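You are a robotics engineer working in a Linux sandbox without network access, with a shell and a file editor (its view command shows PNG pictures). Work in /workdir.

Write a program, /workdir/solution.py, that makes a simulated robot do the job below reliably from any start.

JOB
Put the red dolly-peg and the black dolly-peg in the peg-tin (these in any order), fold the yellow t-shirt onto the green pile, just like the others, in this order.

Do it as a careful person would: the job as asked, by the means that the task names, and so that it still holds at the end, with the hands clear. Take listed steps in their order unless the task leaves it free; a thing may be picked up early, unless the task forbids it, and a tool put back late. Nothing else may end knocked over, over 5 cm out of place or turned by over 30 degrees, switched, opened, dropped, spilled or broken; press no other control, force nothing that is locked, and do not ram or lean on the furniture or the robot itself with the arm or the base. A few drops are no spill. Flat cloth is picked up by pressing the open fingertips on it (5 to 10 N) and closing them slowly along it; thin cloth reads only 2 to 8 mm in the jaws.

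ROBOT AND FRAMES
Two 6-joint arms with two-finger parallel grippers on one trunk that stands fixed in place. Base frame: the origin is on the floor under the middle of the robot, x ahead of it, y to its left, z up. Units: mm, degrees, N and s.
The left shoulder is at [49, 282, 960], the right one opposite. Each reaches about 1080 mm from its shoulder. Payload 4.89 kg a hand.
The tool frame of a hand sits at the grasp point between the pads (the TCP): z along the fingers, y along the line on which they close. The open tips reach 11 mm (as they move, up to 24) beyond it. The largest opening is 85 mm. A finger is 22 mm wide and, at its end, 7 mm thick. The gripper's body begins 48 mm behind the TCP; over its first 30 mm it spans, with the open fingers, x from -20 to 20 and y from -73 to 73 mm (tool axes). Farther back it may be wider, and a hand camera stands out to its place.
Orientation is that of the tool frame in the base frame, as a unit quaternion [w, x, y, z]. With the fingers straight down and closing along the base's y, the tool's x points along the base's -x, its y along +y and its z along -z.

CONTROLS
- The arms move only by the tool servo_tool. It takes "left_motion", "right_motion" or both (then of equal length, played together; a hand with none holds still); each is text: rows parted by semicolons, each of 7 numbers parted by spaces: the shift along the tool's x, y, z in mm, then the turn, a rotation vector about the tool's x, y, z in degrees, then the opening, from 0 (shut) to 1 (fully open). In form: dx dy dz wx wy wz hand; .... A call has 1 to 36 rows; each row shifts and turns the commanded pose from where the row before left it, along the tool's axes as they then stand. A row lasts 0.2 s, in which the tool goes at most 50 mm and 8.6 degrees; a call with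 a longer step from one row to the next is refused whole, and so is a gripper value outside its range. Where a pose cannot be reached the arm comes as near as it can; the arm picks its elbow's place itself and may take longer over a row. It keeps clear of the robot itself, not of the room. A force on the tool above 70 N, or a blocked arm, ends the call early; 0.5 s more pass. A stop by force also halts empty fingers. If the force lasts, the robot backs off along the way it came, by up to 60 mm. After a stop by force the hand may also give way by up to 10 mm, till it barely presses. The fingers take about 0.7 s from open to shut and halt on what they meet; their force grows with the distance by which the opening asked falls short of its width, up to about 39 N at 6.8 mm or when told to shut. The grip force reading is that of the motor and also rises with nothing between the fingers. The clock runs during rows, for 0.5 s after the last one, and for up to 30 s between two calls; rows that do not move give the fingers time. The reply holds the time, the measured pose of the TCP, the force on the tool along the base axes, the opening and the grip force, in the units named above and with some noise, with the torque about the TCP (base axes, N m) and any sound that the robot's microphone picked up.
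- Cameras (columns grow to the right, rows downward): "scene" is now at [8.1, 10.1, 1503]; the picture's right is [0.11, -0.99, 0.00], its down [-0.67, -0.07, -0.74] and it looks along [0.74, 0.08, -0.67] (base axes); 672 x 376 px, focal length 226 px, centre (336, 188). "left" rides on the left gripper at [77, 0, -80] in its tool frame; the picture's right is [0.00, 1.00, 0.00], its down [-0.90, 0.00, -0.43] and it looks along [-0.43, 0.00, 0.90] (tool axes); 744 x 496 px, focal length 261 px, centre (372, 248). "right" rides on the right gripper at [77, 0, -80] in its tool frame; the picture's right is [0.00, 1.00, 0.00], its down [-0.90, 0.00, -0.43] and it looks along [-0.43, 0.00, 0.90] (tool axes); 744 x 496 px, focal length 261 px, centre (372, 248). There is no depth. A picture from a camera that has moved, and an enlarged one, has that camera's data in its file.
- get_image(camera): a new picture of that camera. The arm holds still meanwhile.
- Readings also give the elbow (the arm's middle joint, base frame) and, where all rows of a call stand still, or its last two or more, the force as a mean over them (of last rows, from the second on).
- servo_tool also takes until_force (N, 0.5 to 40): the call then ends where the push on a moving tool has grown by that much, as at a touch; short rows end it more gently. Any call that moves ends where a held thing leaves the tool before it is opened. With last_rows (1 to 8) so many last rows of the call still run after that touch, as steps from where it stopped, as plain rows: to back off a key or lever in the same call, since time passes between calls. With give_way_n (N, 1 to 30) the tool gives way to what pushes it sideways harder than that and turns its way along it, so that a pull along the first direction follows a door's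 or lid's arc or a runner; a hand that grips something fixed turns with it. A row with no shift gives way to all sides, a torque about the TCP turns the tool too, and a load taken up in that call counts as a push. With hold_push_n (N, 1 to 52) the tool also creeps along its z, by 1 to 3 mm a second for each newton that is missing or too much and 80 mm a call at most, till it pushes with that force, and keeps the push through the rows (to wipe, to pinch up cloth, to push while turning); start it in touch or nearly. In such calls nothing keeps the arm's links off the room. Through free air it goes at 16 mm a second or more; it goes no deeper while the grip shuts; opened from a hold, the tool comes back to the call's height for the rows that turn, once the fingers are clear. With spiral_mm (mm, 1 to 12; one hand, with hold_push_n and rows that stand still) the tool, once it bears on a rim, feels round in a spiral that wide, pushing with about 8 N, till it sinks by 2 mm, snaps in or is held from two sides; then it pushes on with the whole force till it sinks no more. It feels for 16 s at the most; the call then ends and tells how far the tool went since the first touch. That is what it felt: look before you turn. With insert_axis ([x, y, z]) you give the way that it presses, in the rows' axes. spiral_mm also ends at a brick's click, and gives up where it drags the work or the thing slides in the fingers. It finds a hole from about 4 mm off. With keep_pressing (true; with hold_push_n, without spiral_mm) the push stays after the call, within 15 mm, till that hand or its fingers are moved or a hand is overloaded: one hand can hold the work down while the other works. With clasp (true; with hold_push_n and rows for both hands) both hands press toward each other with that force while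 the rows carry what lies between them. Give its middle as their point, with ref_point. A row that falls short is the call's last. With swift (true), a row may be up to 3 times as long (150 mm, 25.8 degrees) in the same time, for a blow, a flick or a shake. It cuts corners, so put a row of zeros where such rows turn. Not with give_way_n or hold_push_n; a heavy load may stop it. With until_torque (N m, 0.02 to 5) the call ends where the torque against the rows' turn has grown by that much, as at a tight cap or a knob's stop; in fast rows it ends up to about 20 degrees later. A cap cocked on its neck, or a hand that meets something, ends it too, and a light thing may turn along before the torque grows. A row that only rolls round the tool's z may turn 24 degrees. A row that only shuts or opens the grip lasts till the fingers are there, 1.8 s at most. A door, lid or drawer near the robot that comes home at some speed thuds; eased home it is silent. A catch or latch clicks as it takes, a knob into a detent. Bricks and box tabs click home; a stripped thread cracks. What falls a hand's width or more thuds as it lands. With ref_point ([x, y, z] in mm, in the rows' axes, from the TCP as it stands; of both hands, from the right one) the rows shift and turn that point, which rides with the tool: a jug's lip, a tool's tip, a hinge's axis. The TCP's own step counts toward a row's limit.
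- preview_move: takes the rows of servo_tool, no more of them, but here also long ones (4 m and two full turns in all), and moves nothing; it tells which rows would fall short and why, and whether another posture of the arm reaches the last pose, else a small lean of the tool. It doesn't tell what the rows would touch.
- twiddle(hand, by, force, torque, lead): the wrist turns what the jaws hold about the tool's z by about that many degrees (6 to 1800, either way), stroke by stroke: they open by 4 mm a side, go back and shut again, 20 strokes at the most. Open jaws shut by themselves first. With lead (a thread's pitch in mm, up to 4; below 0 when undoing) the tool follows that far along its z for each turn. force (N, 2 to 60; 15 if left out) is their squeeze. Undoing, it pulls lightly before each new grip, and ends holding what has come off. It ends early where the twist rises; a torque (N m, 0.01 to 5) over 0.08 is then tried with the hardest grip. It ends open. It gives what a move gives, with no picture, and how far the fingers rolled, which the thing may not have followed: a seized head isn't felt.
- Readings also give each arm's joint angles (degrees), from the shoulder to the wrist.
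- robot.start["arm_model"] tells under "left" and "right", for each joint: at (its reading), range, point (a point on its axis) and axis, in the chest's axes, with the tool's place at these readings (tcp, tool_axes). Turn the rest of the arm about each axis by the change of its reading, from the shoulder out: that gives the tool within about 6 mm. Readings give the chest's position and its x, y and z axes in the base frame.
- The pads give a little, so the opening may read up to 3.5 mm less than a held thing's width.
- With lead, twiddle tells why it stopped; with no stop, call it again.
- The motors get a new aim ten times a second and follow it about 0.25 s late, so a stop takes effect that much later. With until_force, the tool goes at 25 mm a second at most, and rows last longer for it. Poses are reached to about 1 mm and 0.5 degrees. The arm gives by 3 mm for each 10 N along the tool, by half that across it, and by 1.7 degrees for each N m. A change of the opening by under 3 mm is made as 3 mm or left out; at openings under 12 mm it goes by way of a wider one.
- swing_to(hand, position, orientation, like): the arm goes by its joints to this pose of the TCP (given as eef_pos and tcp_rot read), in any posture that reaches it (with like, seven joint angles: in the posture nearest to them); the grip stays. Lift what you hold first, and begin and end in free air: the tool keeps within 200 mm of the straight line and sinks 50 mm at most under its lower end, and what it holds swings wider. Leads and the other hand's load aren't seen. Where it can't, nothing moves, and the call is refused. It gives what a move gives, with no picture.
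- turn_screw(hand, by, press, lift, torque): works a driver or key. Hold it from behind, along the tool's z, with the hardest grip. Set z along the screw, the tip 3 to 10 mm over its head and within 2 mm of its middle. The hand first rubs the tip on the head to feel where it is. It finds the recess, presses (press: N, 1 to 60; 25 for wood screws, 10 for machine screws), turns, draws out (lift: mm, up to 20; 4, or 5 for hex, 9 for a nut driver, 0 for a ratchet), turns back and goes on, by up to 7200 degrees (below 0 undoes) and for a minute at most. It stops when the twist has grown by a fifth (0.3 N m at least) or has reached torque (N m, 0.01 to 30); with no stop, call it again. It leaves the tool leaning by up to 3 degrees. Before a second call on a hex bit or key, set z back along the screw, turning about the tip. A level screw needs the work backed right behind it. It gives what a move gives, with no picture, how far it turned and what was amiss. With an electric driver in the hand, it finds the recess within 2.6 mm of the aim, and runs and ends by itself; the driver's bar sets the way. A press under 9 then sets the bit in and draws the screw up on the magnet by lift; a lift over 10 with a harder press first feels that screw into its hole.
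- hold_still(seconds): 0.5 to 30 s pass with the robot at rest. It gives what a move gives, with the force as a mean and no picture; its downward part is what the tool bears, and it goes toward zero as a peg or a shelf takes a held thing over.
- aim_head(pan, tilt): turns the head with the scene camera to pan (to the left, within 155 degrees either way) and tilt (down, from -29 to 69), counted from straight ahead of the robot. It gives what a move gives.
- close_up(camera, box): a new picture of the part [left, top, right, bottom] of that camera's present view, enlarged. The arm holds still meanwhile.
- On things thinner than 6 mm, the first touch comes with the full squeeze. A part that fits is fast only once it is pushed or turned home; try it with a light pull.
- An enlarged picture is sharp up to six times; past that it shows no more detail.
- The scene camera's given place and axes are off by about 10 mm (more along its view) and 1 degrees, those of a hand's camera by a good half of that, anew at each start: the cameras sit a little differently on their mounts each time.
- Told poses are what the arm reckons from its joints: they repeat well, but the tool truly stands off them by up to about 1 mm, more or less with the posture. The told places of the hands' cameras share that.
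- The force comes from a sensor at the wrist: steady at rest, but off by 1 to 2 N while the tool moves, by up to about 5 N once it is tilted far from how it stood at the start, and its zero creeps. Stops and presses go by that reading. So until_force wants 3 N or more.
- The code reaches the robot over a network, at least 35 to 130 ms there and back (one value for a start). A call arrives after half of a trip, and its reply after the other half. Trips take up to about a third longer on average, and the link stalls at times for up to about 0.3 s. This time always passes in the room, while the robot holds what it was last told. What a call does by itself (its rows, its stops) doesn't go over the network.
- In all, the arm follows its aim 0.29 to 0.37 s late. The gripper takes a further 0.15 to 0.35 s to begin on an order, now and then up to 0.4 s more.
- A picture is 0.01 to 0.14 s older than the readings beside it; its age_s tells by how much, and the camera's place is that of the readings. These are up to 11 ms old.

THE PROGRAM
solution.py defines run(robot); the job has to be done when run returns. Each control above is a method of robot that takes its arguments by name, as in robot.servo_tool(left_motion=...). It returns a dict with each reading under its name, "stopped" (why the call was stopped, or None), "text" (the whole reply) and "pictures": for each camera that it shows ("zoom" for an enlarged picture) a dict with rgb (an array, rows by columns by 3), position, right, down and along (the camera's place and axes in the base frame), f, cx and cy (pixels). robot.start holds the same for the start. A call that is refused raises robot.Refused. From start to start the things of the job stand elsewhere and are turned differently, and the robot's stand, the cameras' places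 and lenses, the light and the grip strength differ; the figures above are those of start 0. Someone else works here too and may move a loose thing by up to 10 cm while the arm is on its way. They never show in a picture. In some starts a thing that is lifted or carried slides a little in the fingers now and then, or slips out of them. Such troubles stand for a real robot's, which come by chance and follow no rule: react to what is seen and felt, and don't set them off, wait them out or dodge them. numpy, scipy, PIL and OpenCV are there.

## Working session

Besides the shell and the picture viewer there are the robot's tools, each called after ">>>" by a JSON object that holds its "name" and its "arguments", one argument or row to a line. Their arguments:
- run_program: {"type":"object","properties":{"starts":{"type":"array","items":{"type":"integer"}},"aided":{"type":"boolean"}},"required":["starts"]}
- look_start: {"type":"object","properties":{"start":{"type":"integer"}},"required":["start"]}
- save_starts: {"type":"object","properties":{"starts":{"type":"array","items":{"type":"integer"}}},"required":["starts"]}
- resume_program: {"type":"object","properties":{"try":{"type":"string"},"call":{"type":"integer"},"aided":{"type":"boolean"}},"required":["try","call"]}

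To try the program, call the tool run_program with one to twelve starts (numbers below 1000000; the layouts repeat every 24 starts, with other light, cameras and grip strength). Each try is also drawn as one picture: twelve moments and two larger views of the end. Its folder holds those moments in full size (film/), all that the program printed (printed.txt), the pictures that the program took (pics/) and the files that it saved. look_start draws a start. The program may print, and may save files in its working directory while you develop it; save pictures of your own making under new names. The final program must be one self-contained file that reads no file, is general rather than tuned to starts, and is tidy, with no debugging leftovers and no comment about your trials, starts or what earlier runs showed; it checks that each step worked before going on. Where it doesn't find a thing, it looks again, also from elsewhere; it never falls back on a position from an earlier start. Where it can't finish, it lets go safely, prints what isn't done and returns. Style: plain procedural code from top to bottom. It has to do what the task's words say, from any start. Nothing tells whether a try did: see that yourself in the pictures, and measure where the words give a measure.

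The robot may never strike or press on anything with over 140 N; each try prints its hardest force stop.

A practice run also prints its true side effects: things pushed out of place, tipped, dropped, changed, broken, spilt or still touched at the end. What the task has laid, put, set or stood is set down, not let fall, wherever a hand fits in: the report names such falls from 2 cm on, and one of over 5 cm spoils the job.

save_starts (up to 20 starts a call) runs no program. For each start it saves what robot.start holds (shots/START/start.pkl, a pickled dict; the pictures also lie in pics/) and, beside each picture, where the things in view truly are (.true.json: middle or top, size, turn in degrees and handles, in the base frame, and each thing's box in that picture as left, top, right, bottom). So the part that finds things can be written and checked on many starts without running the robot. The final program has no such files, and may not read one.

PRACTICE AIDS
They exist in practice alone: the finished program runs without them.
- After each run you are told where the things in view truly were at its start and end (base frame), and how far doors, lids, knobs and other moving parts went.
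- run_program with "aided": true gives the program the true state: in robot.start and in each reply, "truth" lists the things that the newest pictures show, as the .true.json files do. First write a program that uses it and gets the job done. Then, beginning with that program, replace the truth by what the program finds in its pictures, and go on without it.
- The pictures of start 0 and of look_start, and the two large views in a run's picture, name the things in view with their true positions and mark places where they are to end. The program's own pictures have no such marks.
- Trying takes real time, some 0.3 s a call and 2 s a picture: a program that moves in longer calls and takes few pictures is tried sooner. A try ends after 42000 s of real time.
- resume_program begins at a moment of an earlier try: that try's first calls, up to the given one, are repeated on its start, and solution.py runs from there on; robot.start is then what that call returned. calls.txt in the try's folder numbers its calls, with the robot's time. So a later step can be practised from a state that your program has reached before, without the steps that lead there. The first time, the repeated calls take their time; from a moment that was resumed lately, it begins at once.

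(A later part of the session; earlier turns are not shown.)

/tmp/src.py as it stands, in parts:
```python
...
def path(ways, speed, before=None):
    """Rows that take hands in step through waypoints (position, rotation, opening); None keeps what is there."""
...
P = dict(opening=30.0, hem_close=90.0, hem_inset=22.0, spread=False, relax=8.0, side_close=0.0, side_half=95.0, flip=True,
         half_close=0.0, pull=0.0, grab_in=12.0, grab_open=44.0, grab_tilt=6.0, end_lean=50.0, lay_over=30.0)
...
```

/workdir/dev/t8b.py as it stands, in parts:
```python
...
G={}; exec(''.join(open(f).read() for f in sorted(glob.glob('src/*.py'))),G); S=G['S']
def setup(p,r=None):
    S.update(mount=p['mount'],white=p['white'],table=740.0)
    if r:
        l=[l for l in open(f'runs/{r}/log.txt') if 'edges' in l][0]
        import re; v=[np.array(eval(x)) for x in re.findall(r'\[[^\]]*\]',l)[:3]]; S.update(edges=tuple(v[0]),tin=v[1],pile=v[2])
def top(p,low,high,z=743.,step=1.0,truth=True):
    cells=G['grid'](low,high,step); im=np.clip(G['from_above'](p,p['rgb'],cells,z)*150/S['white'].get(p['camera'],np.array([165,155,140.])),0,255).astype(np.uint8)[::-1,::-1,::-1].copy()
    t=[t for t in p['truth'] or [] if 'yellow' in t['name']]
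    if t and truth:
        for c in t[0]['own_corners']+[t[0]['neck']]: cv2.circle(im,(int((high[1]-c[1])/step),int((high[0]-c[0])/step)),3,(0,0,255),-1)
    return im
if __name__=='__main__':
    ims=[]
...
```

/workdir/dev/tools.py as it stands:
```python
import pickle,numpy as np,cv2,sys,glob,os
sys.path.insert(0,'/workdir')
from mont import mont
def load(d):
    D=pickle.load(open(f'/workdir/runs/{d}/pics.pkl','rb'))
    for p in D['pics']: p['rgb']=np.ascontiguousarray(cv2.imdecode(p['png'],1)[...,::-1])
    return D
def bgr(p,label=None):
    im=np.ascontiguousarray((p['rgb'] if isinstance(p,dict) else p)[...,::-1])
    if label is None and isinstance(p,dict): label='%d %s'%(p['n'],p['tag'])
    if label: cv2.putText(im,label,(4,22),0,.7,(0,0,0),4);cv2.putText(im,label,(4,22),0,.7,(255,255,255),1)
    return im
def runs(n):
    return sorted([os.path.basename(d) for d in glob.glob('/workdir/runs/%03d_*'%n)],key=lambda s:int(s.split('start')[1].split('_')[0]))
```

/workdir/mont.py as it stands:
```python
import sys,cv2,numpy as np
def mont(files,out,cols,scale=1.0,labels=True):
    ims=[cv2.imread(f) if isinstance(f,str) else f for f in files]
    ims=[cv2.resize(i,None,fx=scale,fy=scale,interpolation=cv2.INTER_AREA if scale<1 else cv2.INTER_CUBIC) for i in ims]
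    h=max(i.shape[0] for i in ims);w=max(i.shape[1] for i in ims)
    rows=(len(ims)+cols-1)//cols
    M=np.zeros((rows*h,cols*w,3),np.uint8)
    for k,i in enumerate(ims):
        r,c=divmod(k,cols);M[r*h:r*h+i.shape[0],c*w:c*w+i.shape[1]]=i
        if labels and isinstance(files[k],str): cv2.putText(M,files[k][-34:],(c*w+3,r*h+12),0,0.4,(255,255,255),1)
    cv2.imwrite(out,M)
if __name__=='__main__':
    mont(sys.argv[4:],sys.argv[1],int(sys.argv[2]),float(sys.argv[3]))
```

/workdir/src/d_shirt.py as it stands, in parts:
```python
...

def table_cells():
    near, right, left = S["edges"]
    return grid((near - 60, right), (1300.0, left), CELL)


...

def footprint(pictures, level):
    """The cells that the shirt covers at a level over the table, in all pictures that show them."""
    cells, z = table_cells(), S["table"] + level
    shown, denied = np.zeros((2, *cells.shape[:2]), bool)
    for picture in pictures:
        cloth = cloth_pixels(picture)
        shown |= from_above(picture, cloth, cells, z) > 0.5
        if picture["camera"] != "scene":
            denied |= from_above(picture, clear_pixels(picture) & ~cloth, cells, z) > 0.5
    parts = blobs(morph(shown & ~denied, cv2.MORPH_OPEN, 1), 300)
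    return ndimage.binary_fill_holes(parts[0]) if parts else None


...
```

```bash
cd /workdir && cat src/e_cloth.py
```

```text
# ---------------------------------------------------------------- handling cloth

P = dict(opening=30.0, hem_close=90.0, hem_inset=22.0, spread=False, relax=8.0, side_close=0.0, side_half=95.0, flip=True,
         half_close=0.0, pull=0.0, grab_in=12.0, grab_open=44.0, grab_tilt=6.0, end_lean=50.0, lay_over=30.0)


def tips_at(spot, height, rotation, opening):
    """The tool pose whose lowest point stands at a height, with the fingertips over a spot."""
    position = above(spot, 0.0) - tip_reach(opening) * rotation[..., 2]
    position[..., 2] = S["table"] + height - (rotation[..., 2, :] @ hand_shape(opening).T).min(-1)
    return position, rotation, opening


def carried(hand, spot, height, rotation):
    """A waypoint with the shut fingertips over a spot, leant outward from a rotation as far as the arm's reach asks."""
    leant = spin([*leftward(direction(outward(hand, spot))), 0], -np.arange(0.0, 84.0, 2.0)) @ rotation
    position = tips_at(spot, height, leant, 26.0)[0]
    k = np.argmax(np.minimum(reach_left(hand, position, leant), 14.0))
    return position[k], leant[k], 0.0


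def possible(hand, pose):
    """Whether the arm reaches a pose, with its gripper clear of the pile and the tin."""
    points = pose[0] + hand_shape(30.0) @ pose[1].T
    return reach_left(hand, *pose[:2]) > 5 and not any(
        ((box_distance(box, points) < 8) & (points[:, 2] < S["table"] + box[5] + 6)).any() for box in (S["pile"], S["tin"]))


def job(spot, closing, stops=(), weight=0.3, flips=(0.0,)):
    """A pinch at a spot, best closing along a heading, and the stops (spot, height) through which it is carried.

    On the way the hand turns over with the cloth by one of the flips (degrees), the earlier ones being preferred."""
    return dict(spot=spot, closing=closing, stops=list(stops), weight=weight, flips=flips)


def stances(hand, task):
    """The ways (cost, yaw, pitch, flip) in which a hand reaches a job's spot with both fingertips level."""
    offset, pitch = grid((-180, -35), (180, 36), 5.0).reshape(-1, 2).T
    yaw = wrap(offset + task["closing"])
    rotation = tool(yaw, pitch)
    low, high = (tips_at(task["spot"], height, rotation, 30.0)[0] for height in (0.0, 85.0))
    fits = np.minimum(reach_left(hand, low, rotation), reach_left(hand, high, rotation)) > 8
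    cost = (np.abs(pitch) + task["weight"] * np.abs(wrap(offset + 90, 180))
            + 0.3 * np.maximum(np.abs(posture(hand, low, rotation)[1]) - 100, 0))
    best = {}
    for k in np.argsort(cost):
        if fits[k]:
            best.setdefault((round(offset[k] / 22.5), round(pitch[k] / 20)), (cost[k], yaw[k], pitch[k]))
    return [(way[0] + 6.0 * k, *way[1:], flip) for way in best.values() for k, flip in enumerate(task["flips"])]


def route(hand, task, yaw, pitch, flip):
    """A hand's way of doing a job, or None if the arm cannot go it."""
    rotation, stops = tool(yaw, pitch), task["stops"]
    axis = [*leftward(stops[-1][0] - stops[-2][0]), 0] if flip else UP
    way = [carried(hand, *stop, spin(axis, flip * (k + 1) / len(stops)) @ rotation) for k, stop in enumerate(stops)]
    poses = [tips_at(task["spot"], 0.0, rotation, 30.0)] + way
    if not all(possible(hand, pose) for pose in poses):
        return None
    return dict(spot=task["spot"], yaw=yaw, rotation=rotation, way=way, balls=[arm_balls(hand, *pose[:2]) for pose in poses],
                lean=max(np.degrees(Rotation.from_matrix(pose[1] @ rotation.T).magnitude()) for pose in poses) - flip)


def plan_jobs(*jobs):
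    """Share one or two jobs between the hands; return the cost and each hand's route, or (inf, None)."""
    best = np.inf, None
    for hands in (HANDS, HANDS[::-1]):
        routes = {}
        options = [[(hand, way) for way in stances(hand, task)] for hand, task in zip(hands, jobs)]
        for choice in sorted(itertools.product(*options), key=lambda choice: sum(way[0] for _, way in choice))[:3000]:
            for (hand, way), task in zip(choice, jobs):
                if (hand, way) not in routes:
                    routes[hand, way] = route(hand, task, *way[1:])
            plan = {option[0]: routes[option] for option in choice}
            if all(plan.values()) and (len(plan) == 1 or arms_gap(*(plan[hand]["balls"] for hand in HANDS)) > 18):
                cost = sum(way[0] + 0.3 * plan[hand]["lean"] + 0.1 * np.linalg.norm(plan[hand]["spot"] - arm_base(hand)[:2])
                           for hand, way in choice)
                best = min(best, (cost, plan), key=lambda pair: pair[0])
                break
    return best


def holds_cloth(hand):
    return S["aim"][hand][2] < 1 and grip_width(hand) > 0.9


def held_spot(hand):
    position, rotation = S["aim"][hand][:2]
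    return position + 22.0 * rotation[:, 2]


def through(*steps):
    return {hand: [step[hand] for step in steps] for hand in steps[0]}


def pinch(plan, opening, thickness=0.0):
    """Press the open fingertips on the cloth and close them along it; tell whether all hands hold some."""
    def poses(height, width=opening):
        return {hand: tips_at(plan[hand]["spot"], thickness + height, plan[hand]["rotation"], width) for hand in plan}

    if move({**poses(85.0), **{hand: parked(hand) for hand in HANDS if hand not in plan}}, speed=350.0):
        return False
    rows = path(poses(9.0), 130.0)
    steps = [poses(4.0), poses(1.0), poses(-0.5)]
    widths = (0.8 * opening, 0.6 * opening, 13.0, 0.0, 0.0, 0.0, 0.0)
    steps += [poses(0.2 if k % 2 == 0 else -0.5, width) for k, width in enumerate(widths)]
    play({hand: rows[hand] + [step[hand] for step in steps] for hand in plan})
    return all(holds_cloth(hand) for hand in plan)


def let_go(rows, opening=28.0):
    """Play rows for the hands, then open the fingers and draw them back out of the cloth; tell whether that went as meant."""
    ends = {hand: rows[hand][-1] if rows[hand] else S["aim"][hand] for hand in rows}
    stopped = play({hand: rows[hand] + [(position - back * unit(rotation[:, 2] - 0.3 * UP), rotation, opening)
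                                        for back in (0.0, 12.0, 40.0, 70.0)]
                    for hand, (position, rotation, _) in ends.items()})
    if stopped:
        set_down()
    return not stopped


def set_down():
    """Lay down on free table whatever cloth the hands still hold, and open them."""
    holding = [hand for hand in HANDS if holds_cloth(hand)]
    spots = {hand: held_spot(hand) for hand in holding}
    if holding and min(spot[2] for spot in spots.values()) > S["table"] + 35:
        middle = np.mean(list(spots.values()), 0)
        ways = {hand: [(place(hand) + 60 * UP, None, FULL_OPENING), parked(hand)] for hand in HANDS}
        for hand in holding:
            start = spots[hand][:2] - middle[:2] + (S["edges"][0] + 270, work_middle())
            upright = tool(heading(-S["aim"][hand][1][:, 1]) + 90)
            ways[hand] = [carried(hand, start, middle[2] - S["table"], upright), carried(hand, start - (170, 0), 15.0, upright)]
        move(ways)
    set_opening({hand: max(S["aim"][hand][2], 30.0) for hand in HANDS})


def carry(plan, opening, thickness=0.0):
    """Pinch, go the planned routes and let go; tell whether that went as planned."""
    if not pinch(plan, opening, thickness):
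        set_down()
        return False
    return let_go(path({hand: plan[hand]["way"] for hand in plan}, 170.0))


# ---------------------------------------------------------------- spreading the shirt

def work_middle():
    return max(0.0, S["pile"][1] + 410.0)


def drag_near(seen):
    """Draw the whole shirt over the table to where both hands reach it."""
    shift = np.array([S["edges"][0] + 170, work_middle()]) - seen["middle"]
    spots = seen["spots"][value_at(seen["inside"], seen["spots"]) > 18]
    closing = heading(far_tips(seen, 0.0)[0][1]) + 90
    for lead in (0.0, 0.25, 0.5, 1.0):
        spot = spots[np.linalg.norm(spots - seen["middle"] - lead * shift, axis=1).argmin()]
        height = 14.0 + (S["pile"][5] + 20) * (box_distance(S["pile"], np.linspace(spot, spot + shift, 12)).min() < 50)
        plan = plan_jobs(job(spot, closing, [(spot, height), (spot + shift, height)]))[1]
        if plan:
            return carry(plan, 45.0, 3.0)
    raise GiveUp("the shirt lies out of reach")


def both(middle, height, apart, line):
    """Waypoints that hold the shirt out along a heading (from the right hand to the left), each hand turned with it."""
    return {hand: carried(hand, middle + SIDE[hand] * apart / 2 * direction(line), height, tool(line + S["twist"][hand]))
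            for hand in HANDS}


def hold_up(plan):
    """Lift the pinched shirt between the hands and pull it taut; return how far apart they are, or None if it slips."""
    spots = {hand: held_spot(hand)[:2] for hand in HANDS}
    start, span = (spots["left"] + spots["right"]) / 2, spots["left"] - spots["right"]
    line, apart = wrap(heading(span) - 90) + 90, np.linalg.norm(span) - 4
    S["twist"] = {hand: plan[hand]["yaw"] - line for hand in HANDS}
    middle = np.array([S["edges"][0] + 130, work_middle()])
    move(through({hand: (place(hand) + 50 * UP, None, None) for hand in HANDS},
                 *[both(start + share * (middle - start), 50 + 420 * share, apart, line + share * (90 - line))
                   for share in (0.25, 0.5, 0.75, 1.0)]), speed=300.0)
    if all(map(holds_cloth, HANDS)):
        play(through(*[both(middle, 470.0, wide, 90.0) for wide in np.arange(apart + 10, max(apart + 20, 540.0), 10.0)]),
             until_force=3.5)
    return np.linalg.norm(held_spot("left") - held_spot("right")) - P["relax"] if all(map(holds_cloth, HANDS)) else None


def laying_way(end, way, apart, length):
    """Waypoints that lower the held shirt till it touches and draw it out along a heading, to end at a spot."""
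    ahead, line = direction(way), wrap(way, 180) + 90
    stops = [(length + 25, length + 25), (length - 5, length - 10)]
    stops += [(share * length, 6 + share * (length - 16)) for share in (0.75, 0.5, 0.25, 0.1, 0.0)]
    return through(*[both(end - behind * ahead, height, apart, line) for behind, height in stops])


def plan_laying(apart, length, ways, outline):
    """Where the hands end and their heading on the way there, so that an outline (behind, aside) lies free and in reach."""
    near, _, left = S["edges"]
    ends = grid((near + 10, max(S["pile"][1] + 200, -200)), (1100.0, left - 100), 10.0).reshape(-1, 1, 2)
    choices = []
    for way in ways:
        ahead, across = direction(way), leftward(direction(way)) * np.sign(direction(way)[0])
        points = ends - outline[:, :1] * ahead + outline[:, 1:] * across
        margin = 14.0 if ahead[0] < 0 else np.clip(435.0 - length, 18.0, 45.0)
        room = np.min([box_distance(S["pile"], points) - 15, box_distance(S["tin"], points) - 15,
                       points[..., 0] - near - margin, left - 10 - points[..., 1]], 0).min(1)
        far = np.max([np.linalg.norm(ends[:, 0] - back * ahead + SIDE[hand] * apart / 2 * across - arm_base(hand)[:2], axis=1)
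                      for hand in HANDS for back in (0.0, length + 25)], 0)
        cost = far + 0.5 * abs(wrap(way, 180)) - 3 * np.minimum(room, 0) + 20 * np.maximum(far - 1058, 0)
        choices += [(cost[k], ends[k, 0], way) for k in np.argsort(cost)[:40]]
    for _, end, way in sorted(choices, key=lambda choice: choice[0]):
        poses = laying_way(end, way, apart, length)
        if all(possible(hand, pose) for hand in HANDS for pose in poses[hand]):
            return end, way
    return None


def lay_out(apart, by_hem):
    """Lay the held shirt out, face down if it hangs by its hem; return where the hands ended and their heading, or None."""
    length, print_shows = hanging_shirt()
    ways = np.arange(-30.0, 31.0, 7.5) + (180 if by_hem and print_shows else 0)
    if by_hem:
        half = [(-12, 160), (100, 160), (220, 160), (235, 205), (300, 210), (350, 180), (length + 15, 55)]
    else:
        half = [(behind, max(apart / 2 + 25, 200) if behind < 100 else 200) for behind in np.linspace(-15, length, 7)]
    plan = plan_laying(apart, length, ways, np.array([(behind, aside * k) for behind, aside in half for k in (-1, 0, 1)]))
    say('lay', plan, apart, length, print_shows)
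    if plan is None:
        set_down()
        return None
    rows = path(laying_way(*plan, apart, length), 230.0)
    if by_hem and P["spread"]:
        for hand in HANDS:
            position, rotation, _ = rows[hand][-1]
            rows[hand] += [(position - drop * UP, rotation, width) for drop, width in ((4, 0), (6, 0), (6.7, 16), (6, 28), (6.7, 34))]
    return plan if let_go(rows, 34.0 if by_hem and P["spread"] else 28.0) else None


def spread_shirt():
    """Lift the shirt by two tips, by its sleeves and by its hem in turn, till it lies flat; return what is seen and its lie."""
    held, laid, tries = None, None, 0
    for _ in range(16):
        seen = look_at_shirt(laid and laid[0][1])
        lie, misfit = fit_shirt(seen)
        say('fit', lie, misfit, unevenness(seen, lie), len(seen["print"]))
        if misfit < 2.0 + 0.8 * tries and unevenness(seen, lie) < 11 + 2 * tries and len(seen["print"]) < 60:
            return seen, lie
        flaw, *hem = find_hem(seen, laid and laid[1] + 180 * (held == "hem"))
        if flaw > 6.5:
            step, tips = "tips", far_tips(seen, 50.0 * (tries % 3) * (held == "tips"))
        elif held == "sleeves":
            step, tips = "hem", hem
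        else:
            step, tips = "sleeves", sleeve_ends(seen, *hem)
        spots = [tip[0] - (P["hem_inset"] if step == "hem" else 20.0) * tip[1] for tip in tips]
        line = heading(spots[0] - spots[1])
        closings = [line + 90] * 2 if step != "hem" else [line + P["hem_close"], line - P["hem_close"]]
        cost, plan = plan_jobs(*map(job, spots, closings))
        tag(step); say('flaw', flaw, 'cost', cost, np.array(spots))
        astray = np.linalg.norm(seen["middle"] - (S["edges"][0] + 170, work_middle()))
        if (plan is None and astray > 70) or (cost > 215 and astray > 150):
            drag_near(seen)
            laid = None
            continue
        for turn in (30.0, -30.0, 60.0, -60.0, 90.0):
            if plan is None:
                step, spots = "tips", [tip[0] - 20.0 * tip[1] for tip in far_tips(seen, turn)]
                plan = plan_jobs(*[job(spot, heading(spots[0] - spots[1]) + 90) for spot in spots])[1]
        apart = hold_up(plan) if plan and pinch(plan, P["opening"] if step == "hem" else 32.0) else None
        if apart is None:
            set_down()
        laid = apart and lay_out(apart, step == "hem")
        tries += step == "hem" or held == step
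        held = laid and step
    raise GiveUp("the shirt could not be spread out")
```

```bash
cd /workdir && cat > dev/t9.py <<'EOF'
from t8b import *
def stages(r):
    D=load(r); P=D['pics']; out=[]
    for a,b in zip(P,P[1:]):
        if a['tag'] and a['camera']=='left' and b['camera']=='right' and b['n']==a['n']+1: out.append((a,b))
    return D,out
def view(r,a,b,half=290,step=2.0,level=3.):
    setup(a,r); m=G['footprint']([a,b],level); cells=G['table_cells'](); c=cells[m].mean(0)
    low,high=(570,c[1]-half),(1090,c[1]+half)
    im=top(a,low,high,step=step)
    cv2.putText(im,r[9:]+' '+a['tag']+' #%d'%a['n'],(3,12),0,.45,(0,0,0)); return im
if __name__=='__main__':
    ims=[]
    for r in sys.argv[1:]:
        D,st=stages(r)
        ims+=[view(r,a,b) for a,b in st]
    mont(ims,'v/a.png',7)
EOF
python dev/t9.py 009_start0 009_start1 009_start12 009_start13; grep -c . runs/009_start*/log.txt
```

```text
runs/009_start0/log.txt:159
runs/009_start1/log.txt:159
runs/009_start12/log.txt:211
runs/009_start13/log.txt:148
runs/009_start20/log.txt:288
runs/009_start22/log.txt:228
runs/009_start5/log.txt:281
runs/009_start9/log.txt:258
```

View /workdir/v/a.png

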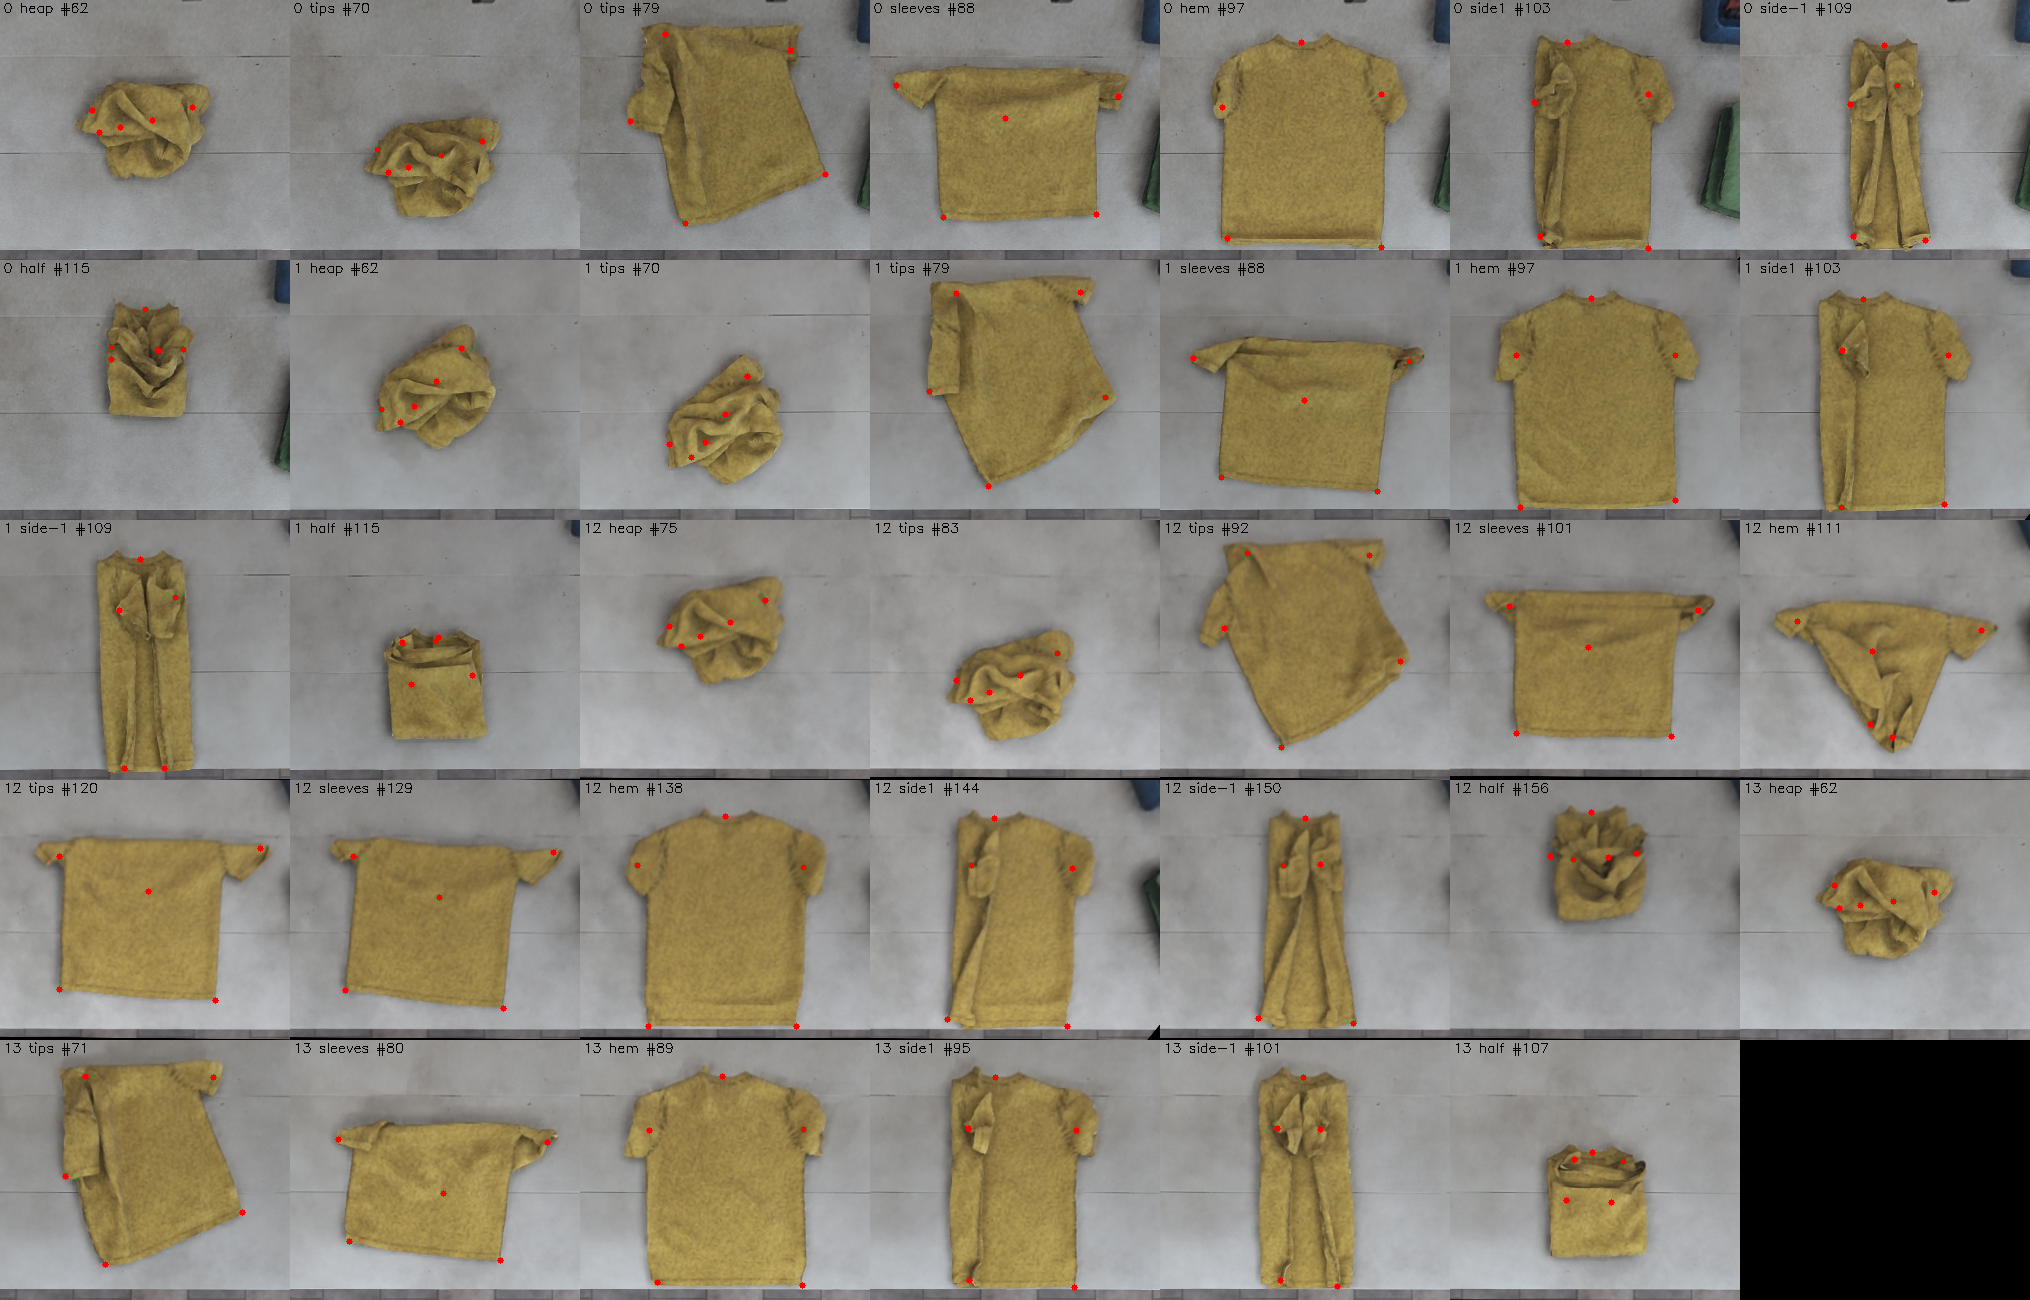

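```bash
cd /workdir && cat > dev/t9b.py <<'EOF'
from t9 import *
ims=[]
for r in sys.argv[1:]:
    D=load(r); ps=[p for p in D['pics'] if p['tag']=='transfer']
    print(r,[(p['n'],p['camera'],p['rgb'].shape) for p in ps])
    for p in ps:
        im=bgr(p,r[9:]+' #%d'%p['n']); h,w=im.shape[:2]
        if p['camera']=='right': im=im[:,122:622]
        s=min(380/im.shape[0],340/im.shape[1]); im=cv2.resize(im,None,fx=s,fy=s,interpolation=cv2.INTER_AREA)
        c=np.zeros((380,340,3),np.uint8); c[:im.shape[0],:im.shape[1]]=im; ims.append(c)
mont(ims,'v/a.png',6)
EOF
python dev/t9b.py 009_start0 009_start1 009_start12 009_start13
```

```text
009_start0 [(119, 'right', (496, 744, 3)), (121, 'scene', (376, 672, 3)), (123, 'scene', (376, 672, 3)), (126, 'right', (496, 744, 3)), (128, 'right', (496, 744, 3)), (130, 'scene', (376, 672, 3))]
009_start1 [(119, 'right', (496, 744, 3)), (121, 'scene', (376, 672, 3)), (123, 'scene', (376, 672, 3)), (126, 'right', (496, 744, 3)), (128, 'right', (496, 744, 3)), (130, 'scene', (376, 672, 3))]
009_start12 [(160, 'right', (496, 744, 3)), (162, 'scene', (376, 672, 3)), (164, 'scene', (376, 672, 3)), (167, 'right', (496, 744, 3)), (169, 'right', (496, 744, 3)), (171, 'scene', (376, 672, 3))]
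009_start13 [(111, 'right', (496, 744, 3)), (113, 'scene', (376, 672, 3)), (115, 'scene', (376, 672, 3)), (118, 'right', (496, 744, 3)), (120, 'right', (496, 744, 3)), (122, 'scene', (376, 672, 3))]
```

View /workdir/v/a.png

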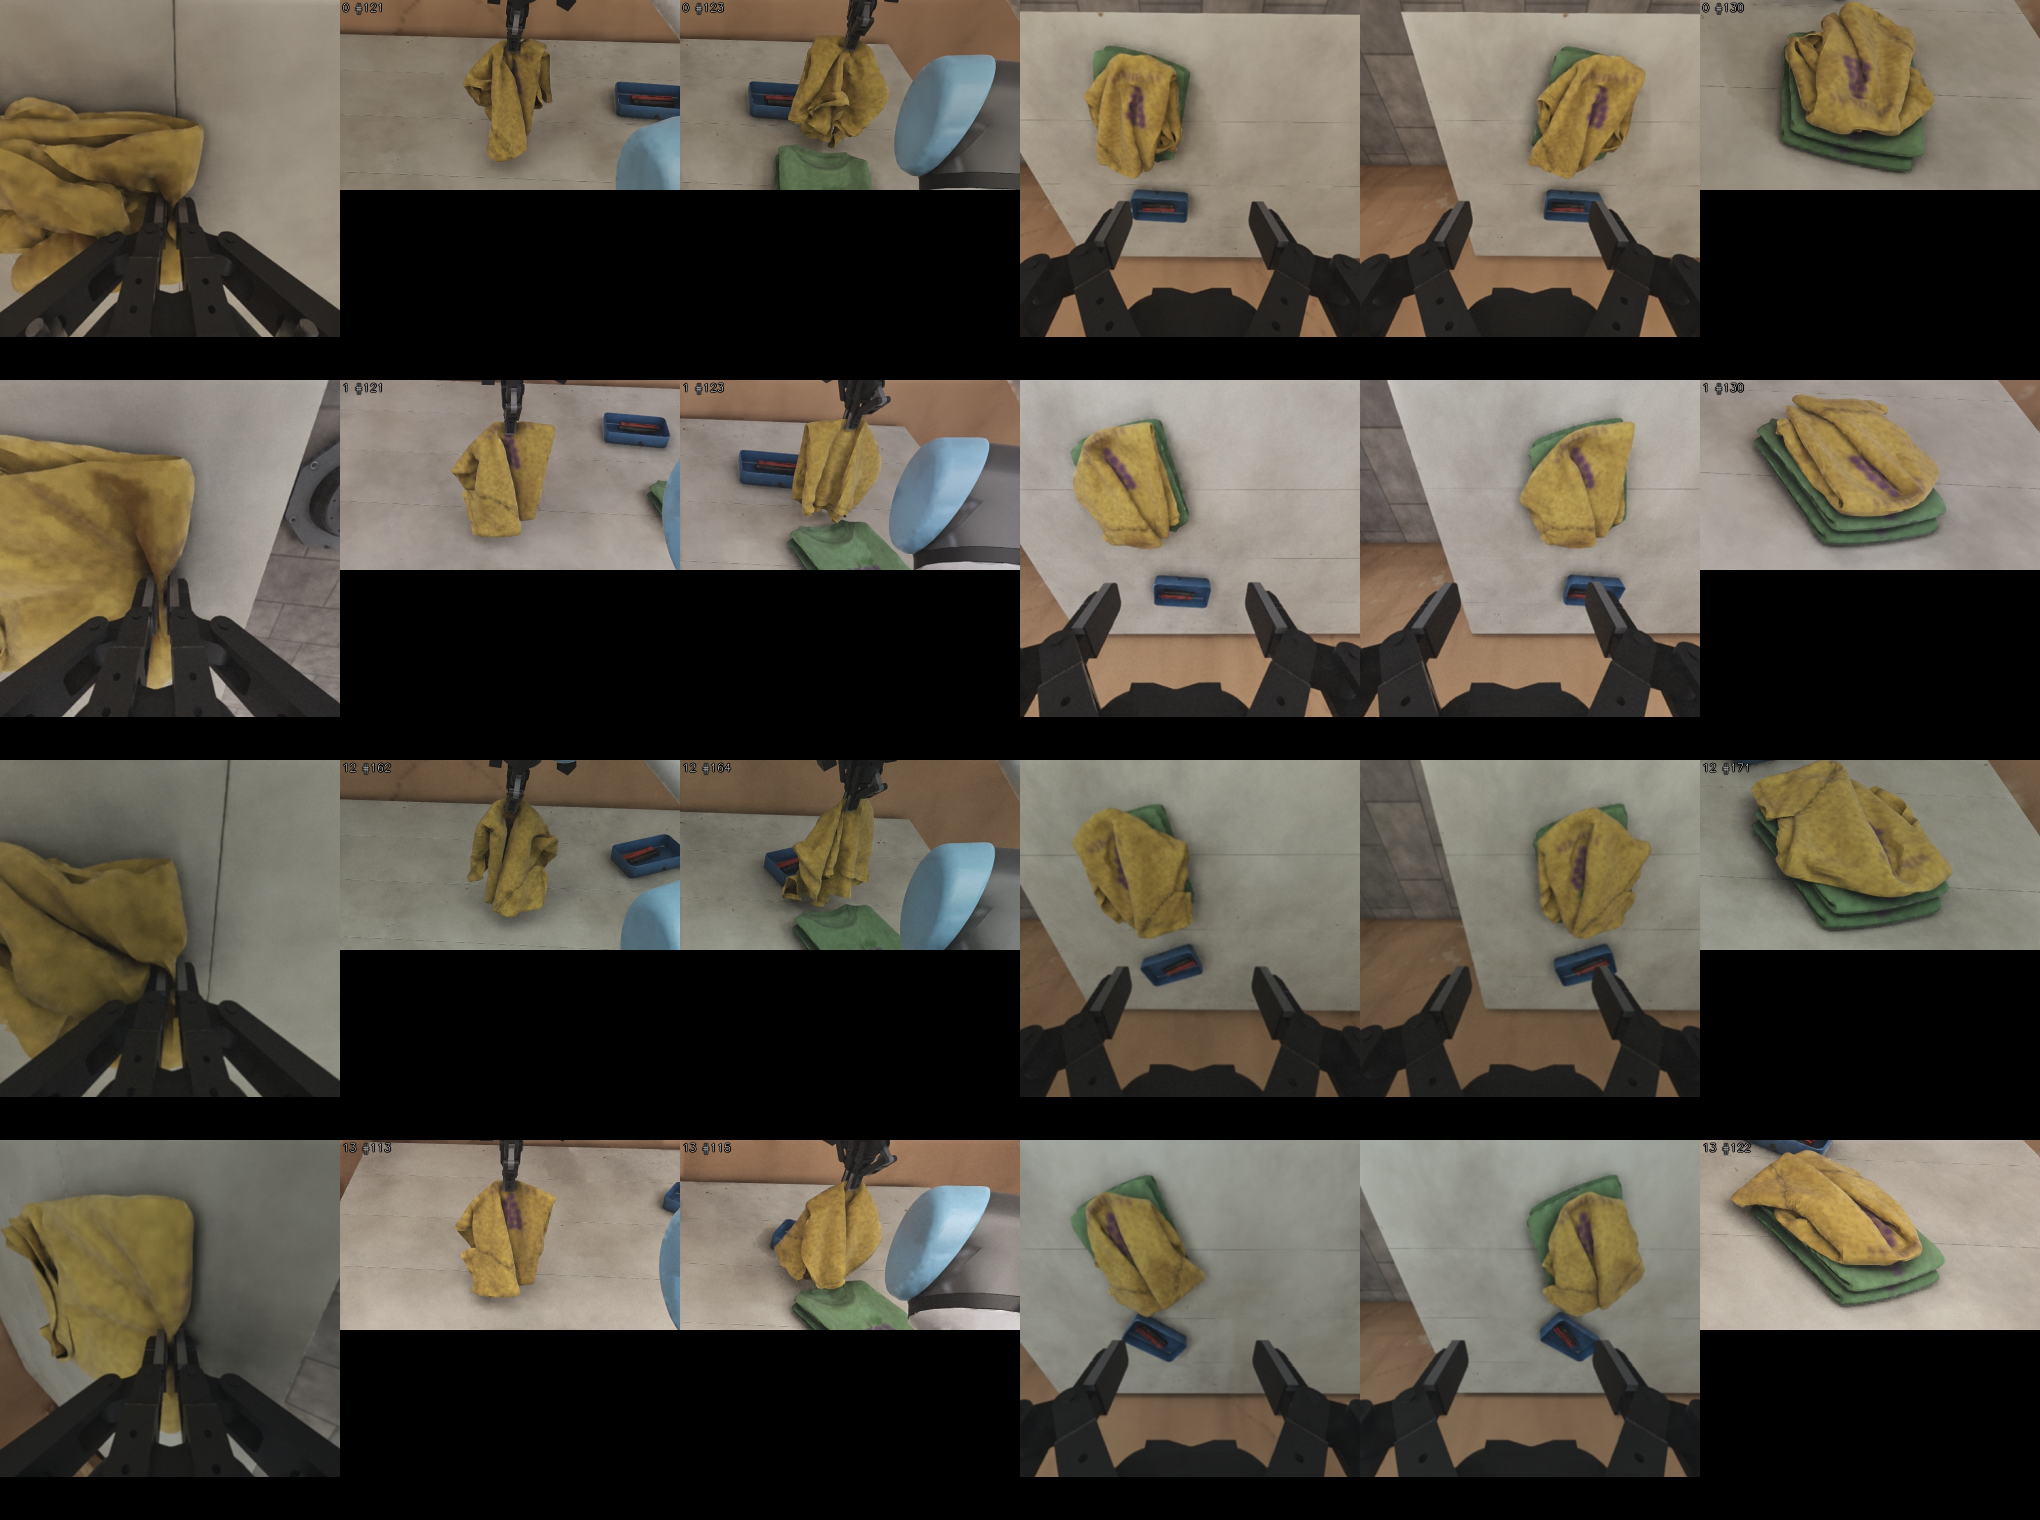

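```bash
cd /workdir && ls shots | head -40; ls shots/0 shots/0/pics; cat shots/0/pics/*scene.true.json; ls runs/009_start1; cat runs/009_start1/printed.txt | head -30; tail -5 runs/009_start1/calls.txt
```

```text
0
1
10
11
12
13
14
15
16
17
18
19
2
20
21
22
23
3
4
5
6
7
8
9
shots/0:
pics
start.pkl

shots/0/pics:
000_left.json
000_left.png
000_left.true.json
000_right.json
000_right.png
000_right.true.json
000_scene.json
000_scene.png
000_scene.true.json
{"time_s": 0.0, "things": [{"name": "red dolly-peg", "centre": [729.0, 54.0, 748.0], "size": [100.0, 16.0, 16.0], "yaw": 180.0, "tilt": 0, "foot_top_z": [740.0, 756.0], "box": [338, 194, 343, 212]}, {"name": "peg tin", "top": [1048.0, -340.0, 744.0], "size": [164.0, 94.0], "yaw": -94.0}, {"name": "black dolly-peg", "centre": [738.0, -31.0, 748.0], "size": [100.0, 16.0, 16.0], "yaw": 94.0, "tilt": 0, "foot_top_z": [740.0, 756.0], "box": [348, 200, 369, 205]}, {"name": "yellow harvest t-shirt", "centre": [835.0, 323.0, 766.0], "corners": [[903.0, 207.0, 747.0], [900.0, 418.0, 748.0], [739.0, 390.0, 745.0], [747.0, 273.0, 763.0]], "top_z": 813.0, "own_corners": [[850.0, 312.0, 741.0], [835.0, 377.0, 741.0], [825.0, 418.0, 745.0], [876.0, 233.0, 741.0]], "lies_open": 0.24, "neck": [869.0, 433.0, 741.0], "box": [262, 171, 314, 198]}, {"name": "folded harvest t-shirt", "centre": [765.0, -362.0, 771.0], "size": [189.0, 229.0, 21.0], "yaw": -101.0, "tilt": 0, "foot_top_z": [761.0, 782.0], "box": [411, 183, 452, 222]}, {"name": "folded harvest t-shirt", "centre": [763.0, -362.0, 750.0], "size": [189.0, 229.0, 21.0], "yaw": -104.0, "tilt": 0, "foot_top_z": [738.0, 762.0], "box": [408, 195, 448, 226]}]}calls.txt
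film
film.png
log.txt
pics
pics.pkl
printed.txt
solution.py
packet 206 180; final [ -15. -101.] 1 232 177
real 4496
126 238.7 s get_image
127 241.1 s servo_tool
128 241.2 s get_image
129 243.9 s servo_tool
130 244.0 s close_up
```

```bash
cd /workdir && python - <<'EOF'
import json,glob,numpy as np
for k in range(24):
    T=json.load(open(glob.glob(f'shots/{k}/pics/*scene.true.json')[0]))
    T=T if isinstance(T,list) else T.get('things',T)
    g=[t for t in T if 'green' in t['name']]; y=[t for t in T if 'yellow' in t['name']]; tin=[t for t in T if 'tin' in t['name']]
    c=np.array(g[0].get('middle',g[0].get('top')))
    print(k,len(g),c.round(),g[0].get('turn'),'dL',np.hypot(c[0]-60,c[1]-420).round(),'dR',np.hypot(c[0]-60,c[1]+420).round(),'shirt',np.round(y[0].get('middle')),'tin',np.round(tin[0].get('middle',tin[0].get('top'))) if tin else None)
EOF
```

```text
Traceback (most recent call last):
  File "<stdin>", line 6, in <module>
IndexError: list index out of range
```

View /workdir/start0/pics/000_scene.png

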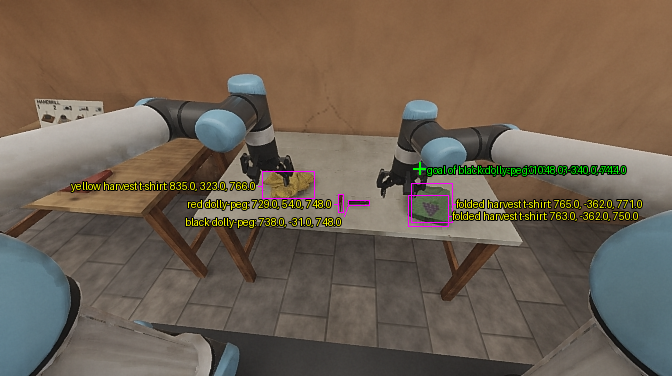

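```bash
cd /workdir && python - <<'EOF'
import json,glob,numpy as np
for k in range(24):
    T=json.load(open(glob.glob(f'shots/{k}/pics/*scene.true.json')[0]))['things']
    g=[t for t in T if 'folded' in t['name']]; y=[t for t in T if 'yellow' in t['name']]; tin=[t for t in T if 'tin' in t['name']]
    if not g: print(k,'none'); continue
    c=np.array(g[0]['centre'])
    print(k,len(g),c.round(),[t['yaw']+90 for t in g],'dL',np.hypot(c[0]-60,c[1]-420).round(),'dR',np.hypot(c[0]-60,c[1]+420).round(),'shirt',y and np.round(y[0].get('centre')),'tin',tin and (tin[0]['top'],tin[0]['yaw']))
EOF
cat > /tmp/q.py <<'EOF'
import sys; sys.path.insert(0,'dev')
from tools import *
import pickle
for n in (5,6,7,8,9):
  for r in runs(n):
    try: D=pickle.load(open(f'runs/{r}/pics.pkl','rb'))
    except Exception: continue
    L=[[tuple(t['centre'])+(t['yaw'],) for t in p['truth'] if 'folded' in t['name']] for p in D['pics'] if p.get('truth')]
    L=[l for l in L if len(l)==2]
    if L and L[0]!=L[-1]: print(r,L[0],L[-1])
EOF
python /tmp/q.py
```

```text
0 2 [ 765. -362.  771.] [-11.0, -14.0] dL 1053.0 dR 707.0 shirt [835. 323. 766.] tin ([1048.0, -340.0, 744.0], -94.0)
1 2 [ 785. -456.  771.] [15.0, 13.0] dL 1137.0 dR 726.0 shirt [828. 282. 766.] tin ([1100.0, -369.0, 744.0], -96.0)
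2 2 [ 800. -304.  771.] [3.0, 1.0] dL 1035.0 dR 749.0 shirt [783. 381. 766.] tin ([1078.0, -333.0, 744.0], -104.0)
3 2 [ 778. -295.  771.] [-5.0, -8.0] dL 1013.0 dR 729.0 shirt [795. 479. 766.] tin ([1072.0, -287.0, 744.0], -92.0)
4 2 [ 795. -330.  771.] [-1.0, -4.0] dL 1050.0 dR 740.0 shirt [794. 374. 766.] tin ([1008.0, -269.0, 744.0], -89.0)
5 2 [ 849. -488.  771.] [19.0, 16.0] dL 1203.0 dR 792.0 shirt [763. 218. 766.] tin ([1092.0, -479.0, 744.0], -109.0)
6 2 [ 799. -431.  771.] [-24.0, -27.0] dL 1127.0 dR 739.0 shirt [833. 268. 766.] tin ([1082.0, -405.0, 744.0], -57.0)
7 2 [ 846. -330.  771.] [-12.0, -15.0] dL 1086.0 dR 791.0 shirt [862. 300. 766.] tin ([1079.0, -347.0, 744.0], -82.0)
8 none
9 none
10 2 [ 784. -365.  771.] [-30.0, -32.0] dL 1068.0 dR 726.0 shirt [888. 307. 766.] tin ([1075.0, -369.0, 744.0], -120.0)
11 2 [ 761. -395.  771.] [2.0, -1.0] dL 1075.0 dR 701.0 shirt [851. 279. 766.] tin ([1030.0, -445.0, 744.0], -123.0)
12 1 [ 825. -400.  771.] [18.0] dL 1121.0 dR 765.0 shirt [869. 300. 766.] tin ([1106.0, -352.0, 744.0], -68.0)
13 2 [ 785. -525.  771.] [23.0, 20.0] dL 1191.0 dR 733.0 shirt [834. 125. 766.] tin ([1038.0, -514.0, 744.0], -127.0)
14 2 [ 810. -376.  771.] [9.0, 6.0] dL 1094.0 dR 751.0 shirt [846. 325. 766.] tin ([1071.0, -335.0, 744.0], -117.0)
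15 none
16 2 [ 793. -290.  771.] [21.0, 18.0] dL 1020.0 dR 744.0 shirt [842. 359. 766.] tin ([1043.0, -223.0, 744.0], -72.0)
17 none
18 2 [ 760. -511.  771.] [2.0, -1.0] dL 1165.0 dR 706.0 shirt [835. 294. 766.] tin ([1066.0, -349.0, 744.0], -73.0)
19 2 [ 761. -195.  771.] [8.0, 5.0] dL 933.0 dR 736.0 shirt [817. 544. 766.] tin ([1030.0, -147.0, 744.0], -74.0)
20 2 [ 846. -184.  771.] [-16.0, -19.0] dL 991.0 dR 821.0 shirt [786. 458. 766.] tin []
21 2 [ 790. -252.  771.] [25.0, 22.0] dL 992.0 dR 749.0 shirt [817. 314. 766.] tin ([1082.0, -327.0, 744.0], -115.0)
22 none
23 2 [ 780. -223.  771.] [26.0, 24.0] dL 965.0 dR 746.0 shirt [817. 475. 766.] tin ([1066.0, -192.0, 744.0], -56.0)
005_start0 [(765.0, -362.0, 771.0, -101.0), (763.0, -362.0, 750.0, -104.0)] [(763.0, -362.0, 750.0, -104.0), (765.0, -362.0, 771.0, -101.0)]
005_start1 [(785.0, -456.0, 771.0, -75.0), (784.0, -447.0, 750.0, -77.0)] [(784.0, -447.0, 750.0, -77.0), (785.0, -456.0, 771.0, -75.0)]
005_start3 [(778.0, -295.0, 771.0, -95.0), (776.0, -296.0, 750.0, -98.0)] [(776.0, -296.0, 750.0, -98.0), (778.0, -295.0, 771.0, -95.0)]
005_start5 [(849.0, -488.0, 771.0, -71.0), (847.0, -482.0, 750.0, -74.0)] [(847.0, -482.0, 750.0, -74.0), (849.0, -488.0, 771.0, -71.0)]
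005_start9 [(826.0, -713.0, 771.0, -102.0), (825.0, -713.0, 750.0, -104.0)] [(825.0, -713.0, 750.0, -104.0), (826.0, -713.0, 771.0, -102.0)]
005_start10 [(784.0, -365.0, 771.0, -120.0), (782.0, -357.0, 750.0, -122.0)] [(782.0, -357.0, 750.0, -122.0), (784.0, -365.0, 771.0, -120.0)]
005_start12 [(825.0, -400.0, 771.0, -72.0), (823.0, -394.0, 750.0, -74.0)] [(823.0, -394.0, 750.0, -74.0), (825.0, -400.0, 771.0, -72.0)]
005_start13 [(785.0, -525.0, 771.0, -67.0), (782.0, -523.0, 750.0, -70.0)] [(782.0, -523.0, 750.0, -70.0), (785.0, -525.0, 771.0, -67.0)]
005_start18 [(760.0, -511.0, 771.0, -88.0), (759.0, -507.0, 750.0, -91.0)] [(759.0, -507.0, 750.0, -91.0), (760.0, -511.0, 771.0, -88.0)]
005_start20 [(846.0, -184.0, 771.0, -106.0), (844.0, -181.0, 750.0, -109.0)] [(844.0, -181.0, 750.0, -109.0), (846.0, -184.0, 771.0, -106.0)]
005_start21 [(790.0, -252.0, 771.0, -65.0), (786.0, -252.0, 750.0, -68.0)] [(786.0, -252.0, 750.0, -68.0), (790.0, -252.0, 771.0, -65.0)]
005_start23 [(780.0, -223.0, 771.0, -64.0), (776.0, -223.0, 750.0, -66.0)] [(776.0, -223.0, 750.0, -66.0), (780.0, -223.0, 771.0, -64.0)]
007_start0 [(765.0, -362.0, 771.0, -101.0), (763.0, -362.0, 750.0, -104.0)] [(763.0, -362.0, 750.0, -104.0), (765.0, -362.0, 771.0, -101.0)]
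007_start1 [(785.0, -456.0, 771.0, -75.0), (784.0, -447.0, 750.0, -77.0)] [(784.0, -447.0, 750.0, -77.0), (785.0, -456.0, 771.0, -75.0)]
007_start3 [(778.0, -295.0, 771.0, -95.0), (776.0, -296.0, 750.0, -98.0)] [(776.0, -296.0, 750.0, -98.0), (778.0, -295.0, 771.0, -95.0)]
007_start5 [(849.0, -488.0, 771.0, -71.0), (847.0, -482.0, 750.0, -74.0)] [(847.0, -482.0, 750.0, -74.0), (849.0, -488.0, 771.0, -71.0)]
007_start12 [(825.0, -400.0, 771.0, -72.0), (823.0, -394.0, 750.0, -74.0)] [(823.0, -394.0, 750.0, -74.0), (825.0, -400.0, 771.0, -72.0)]
007_start13 [(785.0, -525.0, 771.0, -67.0), (782.0, -523.0, 750.0, -70.0)] [(782.0, -523.0, 750.0, -70.0), (785.0, -525.0, 771.0, -67.0)]
007_start19 [(761.0, -195.0, 771.0, -82.0), (761.0, -187.0, 750.0, -85.0)] [(761.0, -187.0, 750.0, -85.0), (761.0, -195.0, 771.0, -82.0)]
007_start21 [(790.0, -252.0, 771.0, -65.0), (786.0, -252.0, 750.0, -68.0)] [(786.0, -252.0, 750.0, -68.0), (790.0, -252.0, 771.0, -65.0)]
008_start1 [(785.0, -456.0, 771.0, -75.0), (784.0, -447.0, 750.0, -77.0)] [(784.0, -447.0, 750.0, -77.0), (785.0, -456.0, 771.0, -75.0)]
008_start5 [(849.0, -488.0, 771.0, -71.0), (847.0, -482.0, 750.0, -74.0)] [(847.0, -482.0, 750.0, -74.0), (849.0, -488.0, 771.0, -71.0)]
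008_start12 [(825.0, -400.0, 771.0, -72.0), (823.0, -394.0, 750.0, -74.0)] [(823.0, -394.0, 750.0, -74.0), (825.0, -400.0, 771.0, -72.0)]
008_start13 [(785.0, -525.0, 771.0, -67.0), (782.0, -523.0, 750.0, -70.0)] [(782.0, -523.0, 750.0, -70.0), (785.0, -525.0, 771.0, -67.0)]
```

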